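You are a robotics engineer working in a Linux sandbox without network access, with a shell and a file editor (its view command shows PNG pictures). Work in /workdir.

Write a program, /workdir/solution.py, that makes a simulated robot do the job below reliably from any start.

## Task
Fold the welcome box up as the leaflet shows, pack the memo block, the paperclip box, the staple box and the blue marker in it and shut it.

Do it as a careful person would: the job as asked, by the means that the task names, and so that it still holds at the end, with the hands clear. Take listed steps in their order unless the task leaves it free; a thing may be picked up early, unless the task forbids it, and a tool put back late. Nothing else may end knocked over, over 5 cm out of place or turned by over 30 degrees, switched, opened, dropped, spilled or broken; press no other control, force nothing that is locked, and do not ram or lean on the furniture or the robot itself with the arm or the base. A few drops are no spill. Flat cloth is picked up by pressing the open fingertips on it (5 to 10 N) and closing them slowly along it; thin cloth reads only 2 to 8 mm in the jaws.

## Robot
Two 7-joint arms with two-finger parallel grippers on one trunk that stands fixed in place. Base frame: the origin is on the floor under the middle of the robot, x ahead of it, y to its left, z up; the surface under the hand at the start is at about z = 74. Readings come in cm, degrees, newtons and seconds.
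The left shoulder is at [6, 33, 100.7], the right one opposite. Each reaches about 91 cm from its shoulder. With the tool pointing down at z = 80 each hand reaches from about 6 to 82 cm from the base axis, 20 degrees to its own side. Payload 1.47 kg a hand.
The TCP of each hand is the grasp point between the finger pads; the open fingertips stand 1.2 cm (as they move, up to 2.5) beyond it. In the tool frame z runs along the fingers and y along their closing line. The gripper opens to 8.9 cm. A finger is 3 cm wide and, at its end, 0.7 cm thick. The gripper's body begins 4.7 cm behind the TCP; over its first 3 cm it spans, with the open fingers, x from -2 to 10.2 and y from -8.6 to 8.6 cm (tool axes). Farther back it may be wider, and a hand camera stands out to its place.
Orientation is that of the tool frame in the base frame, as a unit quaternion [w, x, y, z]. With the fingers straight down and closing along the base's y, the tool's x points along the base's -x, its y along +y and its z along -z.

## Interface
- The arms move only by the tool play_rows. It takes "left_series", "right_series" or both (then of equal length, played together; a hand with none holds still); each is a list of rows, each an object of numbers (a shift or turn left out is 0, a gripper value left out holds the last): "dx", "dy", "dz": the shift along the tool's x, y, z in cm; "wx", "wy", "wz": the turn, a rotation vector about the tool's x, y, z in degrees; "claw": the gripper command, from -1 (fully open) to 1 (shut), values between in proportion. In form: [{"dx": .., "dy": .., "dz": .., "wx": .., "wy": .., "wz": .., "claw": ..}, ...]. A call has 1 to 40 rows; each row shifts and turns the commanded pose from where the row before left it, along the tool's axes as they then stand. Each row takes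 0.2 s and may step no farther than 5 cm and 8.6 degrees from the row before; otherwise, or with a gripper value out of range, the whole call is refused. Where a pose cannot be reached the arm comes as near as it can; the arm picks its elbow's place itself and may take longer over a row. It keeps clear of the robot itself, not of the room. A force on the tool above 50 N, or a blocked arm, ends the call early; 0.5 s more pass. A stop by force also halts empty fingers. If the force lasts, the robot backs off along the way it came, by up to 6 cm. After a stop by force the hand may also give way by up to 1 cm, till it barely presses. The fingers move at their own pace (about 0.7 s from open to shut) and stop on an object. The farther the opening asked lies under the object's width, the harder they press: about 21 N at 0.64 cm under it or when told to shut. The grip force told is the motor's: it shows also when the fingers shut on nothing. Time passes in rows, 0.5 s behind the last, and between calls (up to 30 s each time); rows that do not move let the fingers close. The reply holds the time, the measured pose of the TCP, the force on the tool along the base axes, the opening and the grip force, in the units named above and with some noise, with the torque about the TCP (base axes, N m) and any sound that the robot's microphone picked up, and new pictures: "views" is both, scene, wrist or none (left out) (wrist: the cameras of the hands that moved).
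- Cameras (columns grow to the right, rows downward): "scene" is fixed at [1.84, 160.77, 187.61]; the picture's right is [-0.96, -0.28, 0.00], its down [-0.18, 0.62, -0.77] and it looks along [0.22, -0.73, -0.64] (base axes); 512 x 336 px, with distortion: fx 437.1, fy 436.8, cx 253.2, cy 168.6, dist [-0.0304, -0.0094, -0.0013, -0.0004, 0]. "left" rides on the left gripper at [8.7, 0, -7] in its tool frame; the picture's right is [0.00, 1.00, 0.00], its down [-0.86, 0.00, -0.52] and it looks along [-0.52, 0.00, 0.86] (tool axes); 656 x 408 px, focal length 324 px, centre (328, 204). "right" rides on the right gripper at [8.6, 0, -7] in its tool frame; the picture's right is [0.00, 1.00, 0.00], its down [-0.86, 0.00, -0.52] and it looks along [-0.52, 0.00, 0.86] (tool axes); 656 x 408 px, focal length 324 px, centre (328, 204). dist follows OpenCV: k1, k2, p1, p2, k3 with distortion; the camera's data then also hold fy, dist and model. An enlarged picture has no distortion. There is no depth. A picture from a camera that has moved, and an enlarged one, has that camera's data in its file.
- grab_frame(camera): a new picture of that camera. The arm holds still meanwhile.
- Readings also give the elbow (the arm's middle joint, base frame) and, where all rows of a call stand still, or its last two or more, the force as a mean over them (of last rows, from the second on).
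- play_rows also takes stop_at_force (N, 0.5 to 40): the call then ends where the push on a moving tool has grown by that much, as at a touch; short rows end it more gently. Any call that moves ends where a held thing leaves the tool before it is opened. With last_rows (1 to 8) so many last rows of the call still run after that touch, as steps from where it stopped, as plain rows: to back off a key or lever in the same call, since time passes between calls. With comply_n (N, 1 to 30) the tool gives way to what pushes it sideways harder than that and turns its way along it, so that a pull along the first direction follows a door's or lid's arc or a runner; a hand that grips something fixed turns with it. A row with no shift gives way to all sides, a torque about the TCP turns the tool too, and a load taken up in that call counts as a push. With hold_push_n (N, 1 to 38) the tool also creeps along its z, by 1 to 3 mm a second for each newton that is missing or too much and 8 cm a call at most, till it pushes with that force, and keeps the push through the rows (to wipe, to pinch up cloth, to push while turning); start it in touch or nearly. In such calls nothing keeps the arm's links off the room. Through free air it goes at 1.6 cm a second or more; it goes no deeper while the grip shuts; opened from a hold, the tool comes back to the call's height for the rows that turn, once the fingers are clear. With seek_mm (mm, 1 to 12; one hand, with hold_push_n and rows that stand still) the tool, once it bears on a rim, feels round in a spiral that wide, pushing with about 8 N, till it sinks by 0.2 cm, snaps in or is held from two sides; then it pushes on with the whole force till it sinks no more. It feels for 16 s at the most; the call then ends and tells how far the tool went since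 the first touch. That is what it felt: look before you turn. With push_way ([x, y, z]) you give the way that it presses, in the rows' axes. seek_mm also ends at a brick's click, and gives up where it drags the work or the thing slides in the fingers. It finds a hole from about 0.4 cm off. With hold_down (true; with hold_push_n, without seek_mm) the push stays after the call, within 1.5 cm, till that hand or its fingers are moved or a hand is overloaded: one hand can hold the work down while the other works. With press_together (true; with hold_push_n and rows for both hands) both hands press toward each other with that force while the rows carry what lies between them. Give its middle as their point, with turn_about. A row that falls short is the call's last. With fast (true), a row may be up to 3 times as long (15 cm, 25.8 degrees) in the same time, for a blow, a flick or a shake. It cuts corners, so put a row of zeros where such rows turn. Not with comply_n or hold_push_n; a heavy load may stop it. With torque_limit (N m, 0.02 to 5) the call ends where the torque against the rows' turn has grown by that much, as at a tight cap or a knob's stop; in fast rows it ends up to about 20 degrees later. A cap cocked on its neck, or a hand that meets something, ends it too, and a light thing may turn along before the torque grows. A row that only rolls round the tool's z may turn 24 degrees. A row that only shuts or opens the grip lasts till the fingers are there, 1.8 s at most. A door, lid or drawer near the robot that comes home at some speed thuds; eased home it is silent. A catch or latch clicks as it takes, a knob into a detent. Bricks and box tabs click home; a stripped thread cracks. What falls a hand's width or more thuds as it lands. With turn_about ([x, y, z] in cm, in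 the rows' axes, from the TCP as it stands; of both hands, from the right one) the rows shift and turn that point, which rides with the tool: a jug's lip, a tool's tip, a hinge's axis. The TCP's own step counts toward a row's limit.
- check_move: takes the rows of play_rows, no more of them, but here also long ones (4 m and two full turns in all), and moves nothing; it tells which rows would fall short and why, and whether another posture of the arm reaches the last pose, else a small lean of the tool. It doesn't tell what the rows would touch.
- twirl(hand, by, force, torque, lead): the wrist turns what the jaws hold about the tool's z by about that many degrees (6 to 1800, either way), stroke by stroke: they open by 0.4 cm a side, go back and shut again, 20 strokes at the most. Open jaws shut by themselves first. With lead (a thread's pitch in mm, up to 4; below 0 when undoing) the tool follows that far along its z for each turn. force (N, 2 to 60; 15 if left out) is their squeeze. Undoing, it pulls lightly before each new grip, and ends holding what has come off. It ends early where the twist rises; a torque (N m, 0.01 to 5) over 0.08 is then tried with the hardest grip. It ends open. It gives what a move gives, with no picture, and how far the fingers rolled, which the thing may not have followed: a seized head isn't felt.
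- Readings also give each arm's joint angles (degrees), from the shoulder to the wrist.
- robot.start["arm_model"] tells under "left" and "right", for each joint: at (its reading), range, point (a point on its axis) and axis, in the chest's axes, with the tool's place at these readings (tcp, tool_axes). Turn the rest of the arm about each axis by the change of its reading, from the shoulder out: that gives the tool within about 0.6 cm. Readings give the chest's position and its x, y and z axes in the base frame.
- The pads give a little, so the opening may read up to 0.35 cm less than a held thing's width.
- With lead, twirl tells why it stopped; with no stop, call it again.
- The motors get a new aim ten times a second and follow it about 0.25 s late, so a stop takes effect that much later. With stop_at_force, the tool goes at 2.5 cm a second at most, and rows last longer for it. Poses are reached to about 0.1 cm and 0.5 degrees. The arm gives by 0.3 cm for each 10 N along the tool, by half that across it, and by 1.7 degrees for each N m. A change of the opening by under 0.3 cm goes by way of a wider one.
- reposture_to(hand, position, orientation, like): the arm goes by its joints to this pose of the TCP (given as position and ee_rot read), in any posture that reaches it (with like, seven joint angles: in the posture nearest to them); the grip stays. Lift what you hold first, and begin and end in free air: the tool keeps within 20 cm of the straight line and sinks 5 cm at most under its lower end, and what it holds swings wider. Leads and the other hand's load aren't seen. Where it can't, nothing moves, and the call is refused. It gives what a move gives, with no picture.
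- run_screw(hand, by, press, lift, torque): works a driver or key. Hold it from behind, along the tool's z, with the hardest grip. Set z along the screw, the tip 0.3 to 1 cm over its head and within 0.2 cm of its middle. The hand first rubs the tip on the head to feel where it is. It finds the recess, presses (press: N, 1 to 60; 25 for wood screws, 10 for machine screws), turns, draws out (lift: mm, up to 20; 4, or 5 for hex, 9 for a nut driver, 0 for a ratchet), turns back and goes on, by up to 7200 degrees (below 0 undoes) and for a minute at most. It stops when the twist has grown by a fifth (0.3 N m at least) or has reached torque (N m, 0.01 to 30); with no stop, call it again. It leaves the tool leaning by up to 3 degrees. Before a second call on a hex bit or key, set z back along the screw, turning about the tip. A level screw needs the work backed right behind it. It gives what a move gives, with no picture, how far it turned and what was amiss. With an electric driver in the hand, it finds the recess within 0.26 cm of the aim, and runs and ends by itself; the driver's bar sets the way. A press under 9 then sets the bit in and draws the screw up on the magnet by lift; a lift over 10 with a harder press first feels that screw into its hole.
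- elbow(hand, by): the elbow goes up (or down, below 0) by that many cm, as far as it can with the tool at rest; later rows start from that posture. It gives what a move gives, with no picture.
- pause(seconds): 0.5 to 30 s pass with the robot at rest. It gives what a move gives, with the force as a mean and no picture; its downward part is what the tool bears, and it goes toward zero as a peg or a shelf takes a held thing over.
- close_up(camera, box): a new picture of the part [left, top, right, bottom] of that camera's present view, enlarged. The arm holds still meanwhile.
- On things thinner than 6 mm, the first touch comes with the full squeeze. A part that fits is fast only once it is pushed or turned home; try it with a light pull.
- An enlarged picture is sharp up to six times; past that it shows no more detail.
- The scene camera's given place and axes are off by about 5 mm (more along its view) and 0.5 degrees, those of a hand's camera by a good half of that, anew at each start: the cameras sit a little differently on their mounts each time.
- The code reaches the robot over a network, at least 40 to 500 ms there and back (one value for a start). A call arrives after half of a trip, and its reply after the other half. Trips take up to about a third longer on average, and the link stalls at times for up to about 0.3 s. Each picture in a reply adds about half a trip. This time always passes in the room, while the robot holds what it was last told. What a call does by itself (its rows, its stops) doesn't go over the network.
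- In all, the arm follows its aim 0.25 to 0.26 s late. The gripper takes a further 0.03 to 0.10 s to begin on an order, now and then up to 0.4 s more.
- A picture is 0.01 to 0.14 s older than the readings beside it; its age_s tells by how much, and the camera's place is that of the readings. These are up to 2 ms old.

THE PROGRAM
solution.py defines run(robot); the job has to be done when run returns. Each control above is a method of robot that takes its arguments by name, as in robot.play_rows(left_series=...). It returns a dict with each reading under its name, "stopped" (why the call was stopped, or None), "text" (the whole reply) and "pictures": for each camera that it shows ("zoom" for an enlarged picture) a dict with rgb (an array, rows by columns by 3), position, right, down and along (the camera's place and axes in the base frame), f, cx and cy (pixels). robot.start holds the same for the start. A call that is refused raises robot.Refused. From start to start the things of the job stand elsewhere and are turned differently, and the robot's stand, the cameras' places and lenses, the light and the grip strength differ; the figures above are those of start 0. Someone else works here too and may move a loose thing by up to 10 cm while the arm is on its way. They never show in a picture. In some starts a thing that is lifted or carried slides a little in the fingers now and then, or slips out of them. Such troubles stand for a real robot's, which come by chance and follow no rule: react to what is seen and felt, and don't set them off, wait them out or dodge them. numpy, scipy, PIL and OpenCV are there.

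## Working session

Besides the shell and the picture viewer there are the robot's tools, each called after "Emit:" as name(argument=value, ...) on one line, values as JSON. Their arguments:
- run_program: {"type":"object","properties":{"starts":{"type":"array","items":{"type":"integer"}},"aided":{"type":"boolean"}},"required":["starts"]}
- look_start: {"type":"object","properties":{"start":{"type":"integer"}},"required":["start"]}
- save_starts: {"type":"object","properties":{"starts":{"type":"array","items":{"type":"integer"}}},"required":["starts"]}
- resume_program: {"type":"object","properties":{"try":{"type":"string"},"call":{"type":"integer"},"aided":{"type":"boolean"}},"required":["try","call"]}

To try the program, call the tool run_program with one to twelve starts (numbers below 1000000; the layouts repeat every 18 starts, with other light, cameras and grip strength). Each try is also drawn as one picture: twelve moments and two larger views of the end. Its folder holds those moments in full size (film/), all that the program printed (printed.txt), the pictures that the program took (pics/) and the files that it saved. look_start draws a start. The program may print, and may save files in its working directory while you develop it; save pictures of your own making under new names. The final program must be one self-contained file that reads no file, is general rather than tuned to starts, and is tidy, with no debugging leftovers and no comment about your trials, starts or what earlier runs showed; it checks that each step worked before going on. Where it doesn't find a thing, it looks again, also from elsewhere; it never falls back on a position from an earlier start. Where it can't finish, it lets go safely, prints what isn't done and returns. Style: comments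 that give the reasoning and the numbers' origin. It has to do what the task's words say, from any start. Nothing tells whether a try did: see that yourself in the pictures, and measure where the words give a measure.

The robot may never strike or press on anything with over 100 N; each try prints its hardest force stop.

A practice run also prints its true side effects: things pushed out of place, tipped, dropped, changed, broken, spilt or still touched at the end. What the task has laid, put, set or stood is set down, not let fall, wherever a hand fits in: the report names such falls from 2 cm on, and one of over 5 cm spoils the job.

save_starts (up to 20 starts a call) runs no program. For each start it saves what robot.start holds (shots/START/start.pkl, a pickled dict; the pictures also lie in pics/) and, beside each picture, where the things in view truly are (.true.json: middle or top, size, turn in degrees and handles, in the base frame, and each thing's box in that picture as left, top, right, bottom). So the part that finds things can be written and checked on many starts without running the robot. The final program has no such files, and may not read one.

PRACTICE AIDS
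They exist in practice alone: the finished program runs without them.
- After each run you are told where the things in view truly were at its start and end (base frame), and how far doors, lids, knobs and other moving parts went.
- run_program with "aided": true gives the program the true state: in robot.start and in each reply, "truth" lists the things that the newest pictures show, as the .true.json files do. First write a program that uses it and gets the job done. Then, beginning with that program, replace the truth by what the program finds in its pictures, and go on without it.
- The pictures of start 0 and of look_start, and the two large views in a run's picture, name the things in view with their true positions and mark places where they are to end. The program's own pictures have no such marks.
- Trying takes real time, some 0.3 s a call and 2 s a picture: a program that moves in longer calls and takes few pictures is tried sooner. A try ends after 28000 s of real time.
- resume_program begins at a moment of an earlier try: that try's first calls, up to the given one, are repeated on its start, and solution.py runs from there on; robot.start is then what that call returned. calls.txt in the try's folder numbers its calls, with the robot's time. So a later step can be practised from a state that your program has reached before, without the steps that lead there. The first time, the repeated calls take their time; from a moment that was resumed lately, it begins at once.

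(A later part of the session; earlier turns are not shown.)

```bash
cd /workdir && cat > o.sh <<'E'
# o.sh [N]: out.txt of the last N runs
for d in $(ls -d runs/*|tail -${1:-1}); do echo "== $d"; cat $d/out.txt | sed -E 's/ +/ /g' | cut -c1-${2:-220}; done; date
E
sh o.sh 2
```

```text
== runs/038_start0
 * 1 row 11 (row 11: joint 7 at its end (1 is at the shoulder); short by 3.9 cm and 0.0 degrees) right joints allow a turn about the tool's z of: [0.0, -350.0] ches
FAILED the right arm was stopped
== runs/038_start6
 place [ 0. 0. 0. 34.8 47.22 0. ]
14 near side box[45.6, 6.1, 74.1],15.0,0 r [-17.4 -3.48 10.2 ] F[1. 1. 0.]
 held 146.0093252281912 [-7.22 0.09 6.67]
25 done NS=87 NBE=-13 NFE=-13 box[45.7, 6.1, 74.1],15.0,0 r [-13.12 -3.57 13.33] F[1. 0. 1.]
 ! 26 stopped in row 3 (left hand): the held thing left the tool; the commanded pose is now the measured one
 place [-4.5 0. 0. 44.5 59.79 0. ]
 ! 33 stopped in row 3 (right hand): the held thing left the tool; the commanded pose is now the measured one
 meant [41.35 4.94 74. ] 15.0
 check 7 left hand would fall short: row 4, 5, 6 (row 4: joint 7 at its end (1 is at the shoulder); short by 3.8 cm and 0.0 degrees; another posture of the arm reaches the last po
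41 far side NS=87 NFE=-13 NBE=-13 box[43.6, 6.2, 74.1],14.0,0 l [14.48 3.08 9.9 ] F[-0. 0. 0.]
 held 145.49919390403417 [7.29 1.6 8.46]
 ! 52 stopped in row 3 (left hand): the held thing left the tool; the commanded pose is now the measured one
54 done NS=87 NFE=-13 FS=90 FBE=-22 FFE=-22 NBE=-13 box[43.4, 6.2, 74.1],15.0,0 l [13.01 3.53 13.33] F[-1. 0. 0.]
 place [ 0. 0. 0. 43.57 44.82 0. ]
 check 7 left hand would fall short: row 4, 5, 6, 7 (row 4: joint 2, 7 at its end (1 is at the shoulder); short by 25.2 cm and 0.0 degrees; another posture of the arm reaches the 
61 far back ear NS=87 NFE=-13 FBE=-22 FS=90 FFE=-22 box[43.4, 6.2, 74.1],15.0,0 l [13.98 14.43 11.84] F[-0. 0. 0.]
68 ear done FBE=91 NS=87 NFE=-13 FS=90 FFE=-22 NBE=-13 box[43.4, 6.2, 74.1],15.0,0 l [ 7.32 7.08 11.29] F[1. 1. 0.]
 place [ 4.5 0. 5. 21.24 50.17 0. ]
 ! 69 stopped in row 6 (right hand): the held thing left the tool; the commanded pose is now the measured one
 ! 71 stopped in row 3 (right hand): the held thing left the tool; the commanded pose is now the measured one
 meant [47.75 7.36 74. ] 20.0
78 near back ear NBE=-13 NS=87 NFE=-13 FS=90 FFE=-22 FBE=91 box[46.3, 7.2, 74.1],19.0,0 l [-12.63 14.4 11.91] F[-0. 0. -0.]
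85 ear done NBE=91 NS=88 NFE=-13 FS=90 FFE=-22 FBE=91 box[46.3, 7.2, 74.1],19.0,0 l [-7.53 6.98 11.14] F[ 1. 0. -0.]
 ! 86 stopped in row 3 (right hand): the held thing left the tool; the commanded pose is now the measured one
 place [-1.5 0. 0. 39.07 63.53 0. ]
 ! 93 stopped in row 2 (left hand): the held thing left the tool; the commanded pose is now the measured one
 meant [44.88 6.71 74. ] 19.0
99 far front ear NBE=91 NS=88 FBE=91 FFE=-22 FS=90 NFE=-13 box[45.8, 7.0, 74.1],19.0,0 r [ 13. -14.79 11.88] F[0. 1. 0.]
106 ear done FFE=92 NBE=91 NS=88 FBE=91 FS=90 NFE=-13 box[45.8, 7.0, 74.1],19.0,0 r [ 7.31 -7.06 11.14] F[-1. 1. -1.]
 place [ 0. 0. 0. 36.8 40.31 0. ]
110 near front ear NBE=91 NS=88 FBE=91 NFE=-13 FS=90 FFE=92 box[45.8, 7.0, 74.1],19.0,0 r [-13.72 -14.94 11.95] F[-0. -0. 0.]
117 ear done NFE=92 NBE=91 NS=84 FBE=91 FS=90 FFE=92 box[45.8, 7.0, 74.1],19.0,0 r [-7.26 -7.14 11.35] F[0. 0. 0.]
 place [ 0. 4. 0. 36.22 52.19 0. ]
 ! 119 stopped in row 5 (left hand): the held thing left the tool; the commanded pose is now the measured one
 meant [44.5 10.78 74. ] 19.0
126 front NBE=91 NS=84 FBE=90 FS=90 NFE=92 FFE=92 box[44.7, 10.3, 74.1],19.0,0 r [ -0.06 -21.58 10.44] F[ 0. -1. -0.]
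135 front free IW=1 NBE=91 NS=84 FBE=90 WT=1 FS=90 NFE=92 FW=49 FFE=92 box[44.7, 10.3, 74.1],19.0,0 r [ -0.22 -20.69 10.51] F[0. 0. 0.]
142 rolled WT=70 FW=91 IW=9 FFE=96 NFE=96 NBE=91 NS=87 FBE=90 FS=90 box[44.7, 10.3, 74.1],19.0,0 r [ 0.12 -8.45 5.08] F[-1. -8. 13.]
146 latched 3.45 False FW=89 WT=96 IW=9 FFE=92 NFE=92 NBE=91 NS=90 FBE=90 FS=90 box[44.7, 10.3, 74.1],19.0,0 r [ 0.1 -8.5 3.49] F[ 5. -5. 12.]
 ! 147 stopped in row 3 (left hand): the held thing left the tool; the commanded pose is now the measured one
 place [ 0. 0. 0. 33.18 63.95 0. ]
149 carried FW=88 WT=96 IW=9 FFE=91 NFE=90 FS=90 NS=90 FBE=90 NBE=91 box[44.4, 10.6, 74.1],19.0,0 r [ 0.13 -8.62 3.55] F[-0. 1. -1.]
154 tilted FW=76 WT=94 IW=9 FFE=89 NFE=89 FS=90 NS=90 FBE=90 NBE=91 box[44.5, 10.5, 74.1],19.0,0 l [ 0.03 40.27 11.95] F[-1. 0. -1.]
169 held NS=88 FW=55 FS=90 NFE=91 FFE=92 IW=7 WT=60 NBE=90 FBE=90 box[43.9, 13.0, 74.1],19.0,0 l [-0.28 31.43 9.53] F[ 0. -0. 0.] r [-0.28 -1.07 2.62] F[-4. -2. 30.]
171 pulled 32 2.52 NS=88 FW=55 FS=90 NFE=91 FFE=92 IW=7 WT=59 NBE=90 FBE=90 box[43.9, 13.0, 74.1],19.0,0 l [-0.03 30.71 18.97] F[-0. 0. 0.] r [-0.27 -1.07 2.62] F[-3. -2. 29.]
173 pulled 60 -1.90 NS=88 FW=56 FS=90 NFE=91 FFE=92 IW=7 WT=59 NBE=90 FBE=90 box[43.9, 13.0, 74.1],19.0,0 l [ 0.01 20.47 30.86] F[-0. -2. -1.] r [-0.27 -1.07 2.62] F[-3. -0. 30.]
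175 pulled 88 -6.06 NS=88 FW=56 FS=90 NFE=91 FFE=92 IW=7 WT=59 NBE=90 FBE=90 box[43.9, 13.0, 74.1],19.0,0 l [-0.07 3.85 36.71] F[0. 0. 0.] r [-0.27 -1.07 2.62] F[-3. -1. 30.]
178 creased NS=88 FW=56 FS=90 NFE=91 FFE=92 IW=7 WT=59 NBE=90 FBE=90 box[43.9, 13.0, 74.1],19.0,0 l [ 0.02 1.75 23.5 ] F[-0. 1. -0.] r [-0.26 -1.06 2.62] F[-3. -2. 30.]
183 back up NS=88 FW=56 FS=90 NFE=91 FFE=92 IW=7 WT=59 NBE=90 FBE=90 box[43.9, 13.0, 74.1],19.0,0 l [ 0.02 15.51 31.43] F[-0. -0. -0.] r [-0.26 -1.05 2.62] F[-3. -1. 31.]
 place [-1.5 0. 15. 29.52 55.47 0. ]
 ! 185 stopped in row 8 (right hand): the held thing left the tool; the commanded pose is now the measured one
 meant [42.48 12.51 74. ] 34.0
 ! 191 stopped in row 26 (left hand): the force on the tool passed its limit at 58 N (the readings are from after the stop); the commanded pose is now the me
FAILED the left arm was stopped
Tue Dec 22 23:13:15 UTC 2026
```

```bash
cd /workdir; for r in 021 022 023; do echo == $r; grep -E "roll|upright|low|^[0-9]+ w |shut|squeezed" runs/${r}_*/out.txt | sed -E 's/ (NBE|FBE|NS|FS|NFE|FFE)=[-0-9]+//g; s/box\[[^]]*\],[-0-9.]+,[0-9]+//; s/ +/ /g' | cut -c1-150 | tail -22; done; ls runs/038_start6/pics | grep png | tr '\n' ' '
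```

```text
== 021
6 squeezed 1.72 tcp [9.06 7.27 4.95] F [ 0.1 0.4 -0.1]
17 squeezed 1.82 tcp [-9.2 7.33 4.92] F [-0.2 0.1 -0.1]
36 squeezed 1.8 tcp [ 9.05 -7.28 4.94] F [0.1 0.3 0.2]
47 squeezed 1.58 tcp [-9.09 -7.19 4.8 ] F [-0.4 0.2 -0. ]
68 upright IW=6 WT=21 FW=79 tcp [ 0.03 -10.1 11.88] F [ 0.9 -0.8 0.8]
70 roll 20 w=0.0 IW=6 WT=21 FW=85 tcp [-0.02 -9.21 11.72] F [ 0. -1.9 0.4]
72 roll 40 w=2.97 IW=9 WT=27 FW=90 tcp [ 0.07 -9.36 10.66] F [-0.5 -1.5 3.5]
74 roll 60 w=5.94 WT=43 IW=12 FW=91 tcp [ 0.12 -9.73 8.6 ] F [ 0.6 -1.4 3.9]
76 roll 75 w=5.94 WT=60 IW=12 FW=91 tcp [ 0.09 -9. 7.53] F [ 2. -1. 3.6]
78 roll 90 w=5.37 WT=78 IW=11 FW=91 tcp [ 0.03 -8.08 6.47] F [ 1.1 -0.5 3.6]
80 roll 105 w=5.03 WT=90 IW=12 FW=91 tcp [ 0.01 -7.99 6.01] F [ 1.8 -0.8 3.6]
82 roll 120 w=4.34 WT=98 IW=16 FW=91 tcp [-0.04 -7.86 5.48] F [-0. 0.4 4.3]
84 roll 135 w=3.28 WT=97 IW=35 FW=90 tcp [-0.01 -8.02 5.05] F [ 1.6 -0.1 4. ]
86 roll 150 w=2.49 WT=97 IW=60 FW=90 tcp [ 0.01 -8.21 4.57] F [-1.5 -5.7 6.3]
88 roll 165 w=2.23 WT=97 IW=60 FW=90 tcp [-0.06 -8.24 4.5 ] F [0.7 0.2 3. ]
90 roll 180 w=2.06 WT=96 IW=63 FW=89 tcp [-0.05 -8.37 4.51] F [-3.5 3.2 8.1]
92 squeezed 2.06 WT=96 IW=64 FW=89 tcp [-0.04 -8.37 4.51] F [-3.2 2.8 8.6]
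95 rolled IW=34 WT=56 FW=52 tcp [-0.12 -8.67 10.11] F [-0.8 -0.7 -0.6]
== 022
2 low IW=58 FW=89 WT=97 tcp [-0.06 -7.79 3. ] F [ 0.9 -4.4 2.7]
4 w 2.6 2.71 IW=62 FW=89 WT=97 tcp [-0.06 -7.98 3. ] F [-0.2 -3.2 -0.2]
6 w 2.2 2.57 IW=69 FW=89 WT=93 tcp [-0.08 -8.1 3. ] F [-1.8 0.6 -0.5]
8 w 1.8 2.17 IW=84 FW=89 WT=82 tcp [-0.02 -8.31 3.05] F [-5.6 0.3 0.6]
10 w 1.4 1.7 IW=98 FW=89 WT=74 tcp [-0.15 -8.54 3.09] F [-1.9 3.1 -0.1]
12 w 1.0 0.97 IW=101 FW=90 WT=80 tcp [-0.04 -8.84 2.98] F [-2.3 1.1 4.4]
14 shut 0.97 IW=100 FW=90 WT=80 tcp [-0.03 -8.85 2.96] F [-3. 0.4 3.5]
21 rolled WT=80 IW=99 FW=90 tcp [ 0.06 -8.59 9.9 ] F [-0.6 0. 0.1]
== 023
11 squeezed 1.74 WT=80 FW=90 IW=99 tcp [-9.42 6.41 5.78] F [ 0.6 -0. 0.1]
000_left.png 000_right.png 000_scene.png 019_right.png 033_right.png 054_left.png 071_left.png 079_left.png 088_left.png 099_left.png 107_left.png 123_right.png 131_right.png 136_right.png 144_right.png 154_right.png 164_right.png 172_right.png 177_right.png 180_right.png 186_left.png 202_scene.png 204_scene.png 206_scene.png 208_scene.png 211_scene.png 216_scene.png 
```

```bash
cd /workdir; cat mk.sh o.sh; cat src/motion.py
```

```text
#!/bin/bash
# mk.sh STAGE : dev build
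cd /workdir; (cat src/motion.py src/blank.py src/dev.py; echo "STAGE=${1:-0}"; cat src/job.py) > solution.py; python3 -c "import ast;ast.parse(open('/workdir/solution.py').read())"
# o.sh [N]: out.txt of the last N runs
for d in $(ls -d runs/*|tail -${1:-1}); do echo "== $d"; cat $d/out.txt | sed -E 's/ +/ /g' | cut -c1-${2:-220}; done; date
import re

import cv2
import numpy as np
from scipy.optimize import least_squares
from scipy.spatial.transform import Rotation

# ---------------------------------------------------------------- geometry helpers

DOWN = np.diag([-1.0, 1.0, -1.0])   # fingers down, camera on the side of -x
UP = np.array([0.0, 0.0, 1.0])


class Failed(Exception):
    """A step didn't work and can't be put right."""


def vec(*a):
    return np.array(a, float)


def unit(a):
    return np.asarray(a, float) / np.linalg.norm(a)


def rot(axis, degrees):
    return Rotation.from_rotvec(unit(axis) * np.radians(degrees)).as_matrix()


def rot_x(degrees):
    return rot((1, 0, 0), degrees)


def rot_y(degrees):
    return rot((0, 1, 0), degrees)


def rot_z(degrees):
    return rot((0, 0, 1), degrees)


def turn_between(R0, R1):
    """Rotation vector (degrees, in R0's axes) that takes R0 to R1."""
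    return np.degrees(Rotation.from_matrix(R0.T @ R1).as_rotvec())


def turned(R, rotvec):
    return R @ Rotation.from_rotvec(np.radians(rotvec)).as_matrix()


def from_quat(q):
    return Rotation.from_quat([q[1], q[2], q[3], q[0]]).as_matrix()


def to_quat(R):
    x, y, z, w = Rotation.from_matrix(R).as_quat()
    return [float(w), float(x), float(y), float(z)]


def sin(degrees):
    return np.sin(np.radians(degrees))


def cos(degrees):
    return np.cos(np.radians(degrees))


def wrap(degrees):
    return (degrees + 180.0) % 360.0 - 180.0


# ---------------------------------------------------------------- the arms

OPEN = 8.9
WRIST = 24.7    # from the TCP back to the wrist's middle, by the arm model


def tip_reach(width):
    """How far the fingertips stand beyond the TCP at this opening.

    Each finger rides on a 5.5 cm crank; touching the table gives 1.24 cm open and 2.46 cm shut.
    """
    return np.sqrt(5.5 ** 2 - (width / 2 - 0.9) ** 2) - 2.965


def claw_for(width):
    return float(np.clip(1.0 - 2.0 * width / OPEN, -1.0, 1.0))


def pose_for(point, R, opening, x=0.0, finger=0):
    """The pose that brings a fingertip to a point.

    x picks the place across the finger (its corners are at +-1.5), finger the pad (-1 or 1; 0 is
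    midway between them).
    """
    return point - R @ vec(x, finger * opening / 2, tip_reach(opening)), R, opening


def backed(pose, distance, opening=None):
    """The pose drawn back along the fingers."""
    p, R, width = pose
    return p - distance * R[:, 2], R, width if opening is None else opening


def raised(pose, height):
    return (pose[0] + height * UP, *pose[1:])


def hull(pose):
    """Outermost points of the hand: fingertips, knuckles, body, camera and wrist."""
    p, R, opening = pose
    tip, half = tip_reach(opening), opening / 2
    points = [(sx * x, sy * y, z) for sx in (-1, 1) for sy in (-1, 1)
              for x, y, z in ((1.5, half + 0.7, tip), (2.0, half + 4.2, -4.7), (3.7, 4.0, -8.0), (4.0, 4.0, -WRIST))]
    return p + np.array(points + [(10.2, -2.0, -6.0), (10.2, 2.0, -6.0)]) @ R.T


class Arm:
    """One arm's readings, and the pose that it was last told (rows are relative to that)."""

    def __init__(self, name, start):
        self.name, self.side = name, 1 if name == "left" else -1
        self.shoulder = start["chest position"] + start["arm_model"][name]["point"][0] @ np.array(start["chest axes"])
        self.read(start)
        self.opening = min(self.width, OPEN)

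    def read(self, reply):
        n = self.name
        self.pos, self.ori = np.array(reply[n + "_position"]), from_quat(reply[n + "_ee_rot"])
        self.force = np.array(reply.get(n + "_mean force", reply[n + "_force"]))
        self.torque = np.array(reply[n + "_ft_torque"])
        self.width = reply[n + "_width"]
        # Rows count from the commanded pose, which force control and stops shift unseen. It is
        # the measured pose less the arm's give: 0.03 cm/N along the tool, half of that across it.
        self.p, self.R = self.pos - self.ori @ (vec(0.015, 0.015, 0.03) * (self.ori.T @ self.force)), self.ori

    @property
    def pose(self):
        return self.p, self.R, self.opening


class Hands:
    """Moves both arms along paths: lists of (TCP, tool axes, opening) in the base frame."""

    def __init__(self, robot):
        self.robot = robot
        self.left, self.right = Arm("left", robot.start), Arm("right", robot.start)
        self.heard = ""

    def take(self, reply):
        self.heard += reply["text"]
        self.left.read(reply)
        self.right.read(reply)
        return reply

    @staticmethod
    def steps(arm, path, step, turn):
        """Cut a path into poses one row apart."""
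        poses, (p0, R0, w0) = [], arm.pose
        for p1, R1, w1 in path:
            rotvec = turn_between(R0, R1)
            n = int(max(1, np.ceil(max(np.linalg.norm(p1 - p0) / step, np.linalg.norm(rotvec) / turn) - 1e-6)))
            for s in np.arange(1, n + 1) / n:
                poses.append((p0 + (p1 - p0) * s, turned(R0, rotvec * s), w0 + (w1 - w0) * s))
            p0, R0, w0 = p1, R1, w1
        return poses

    @staticmethod
    def rows(arm, poses):
        rows, (p0, R0, w0) = [], arm.pose
        for p, R, w in poses:
            shift = np.r_[R0.T @ (p - p0), turn_between(R0, R)]
            rows.append(dict(zip(("dx", "dy", "dz", "wx", "wy", "wz"), map(float, shift))))
            if abs(w - w0) > 1e-6:
                rows[-1]["claw"] = claw_for(w)
            p0, R0, w0 = p, R, w
        return rows

    def move(self, arm, *path, step=4.0, turn=8.0, push=None, carrying=False, **options):
        """Follow a path, pressing with the force vector `push` if given; tells whether it got to the end."""
        poses = self.steps(arm, path, step, turn)
        while poses:
            if push is not None:
                options.update(hold_push_n=float(np.linalg.norm(push)), push_way=[float(a) for a in arm.R.T @ unit(push)])
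            reply = self.take(self.robot.play_rows(**{arm.name + "_series": self.rows(arm, poses[:40])}, **options))
            why = reply["stopped"] or ""
            row = re.search(r"row (\d+)", why)
            done = min(int(row.group(1)) if row else 40, len(poses))
            arm.opening = poses[done - 1][2]
            # Card that touches both fingers counts as held, so letting off it ends a call too.
            if "held thing left" in why and not carrying:
                poses = self.steps(arm, poses[done:] or poses[-1:], step, turn)
            elif why and ("stop_at_force" in options or "held thing left" in why):
                return False
            elif why or push is None and "short by" in reply["text"] and np.linalg.norm(arm.p - poses[done - 1][0]) > 1:
                raise Failed(f"the {arm.name} arm was stopped")
            else:
                poses = poses[done:]
        return True

    def shift(self, arm, by, **options):
        return self.move(arm, (arm.p + by, arm.R, arm.opening), **options)

    def grip(self, arm, opening):
        return self.move(arm, *[(arm.p, arm.R, opening)] * 2)

    def press(self, arm, force, rows, **options):
        self.move(arm, *[arm.pose] * rows, push=force, **options)

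    def rest(self, seconds=0.5):
        self.take(self.robot.pause(seconds=seconds))

    def reachable(self, arm, path):
        rows = self.rows(arm, path)
        text = self.robot.check_move(**{arm.name + "_series": rows})["text"]
        if "fall short" in text: P('   check', len(rows), text[:170])
        return "fall short" not in text

    def travel(self, arm, via, hover, then=()):
        """Go to `hover` by the free point `via`, where the hand turns.

        The wrist's roll has about 500 degrees of range, so the turn goes the way round that leaves
        the poses in `then` within reach. If neither does, the elbow is put right first.
        """
        for fresh in (False, True):
            rotvec = turn_between(arm.R, hover[1])
            for extra in (0, -360 * np.sign(rotvec[2])):
                route = [(via, turned(arm.R, rotvec * s) @ rot_z(extra * s), hover[2]) for s in np.linspace(0, 1, 9 if extra else 3)]
                route[0] = via, arm.R, arm.opening
                if self.reachable(arm, [*route, hover, *then]):
                    return self.move(arm, *route, hover)
            if not fresh:
                self.straighten(arm, via, hover[1])
        raise Failed(f"the {arm.name} arm can't reach its work")

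    def straighten(self, arm, via, R):
        """Take up an elbow-up posture at a free point, upright and with the camera turned as in R."""
        self.move(arm, (via, arm.R, arm.opening))
        upright = rot(np.cross(R[:, 2], -UP) + 1e-9, np.degrees(np.arccos(np.clip(-R[2, 2], -1, 1)))) @ R
        bearing = np.degrees(np.arctan2(*(via - arm.shoulder)[1::-1]))
        roll = wrap(np.degrees(np.arctan2(upright[1, 0], upright[0, 0])) - bearing)
        like = [-arm.side * bearing, 0, 0, 115, 0, 65, arm.side * roll]
        try:
            self.take(self.robot.reposture_to(hand=arm.name, position=[float(a) for a in via], orientation=to_quat(upright),
                                              like=[float(a) for a in like]))
        except self.robot.Refused as e:
            P('   refused', str(e)[:150])
            self.take(self.robot.elbow(hand=arm.name, by=15))
```

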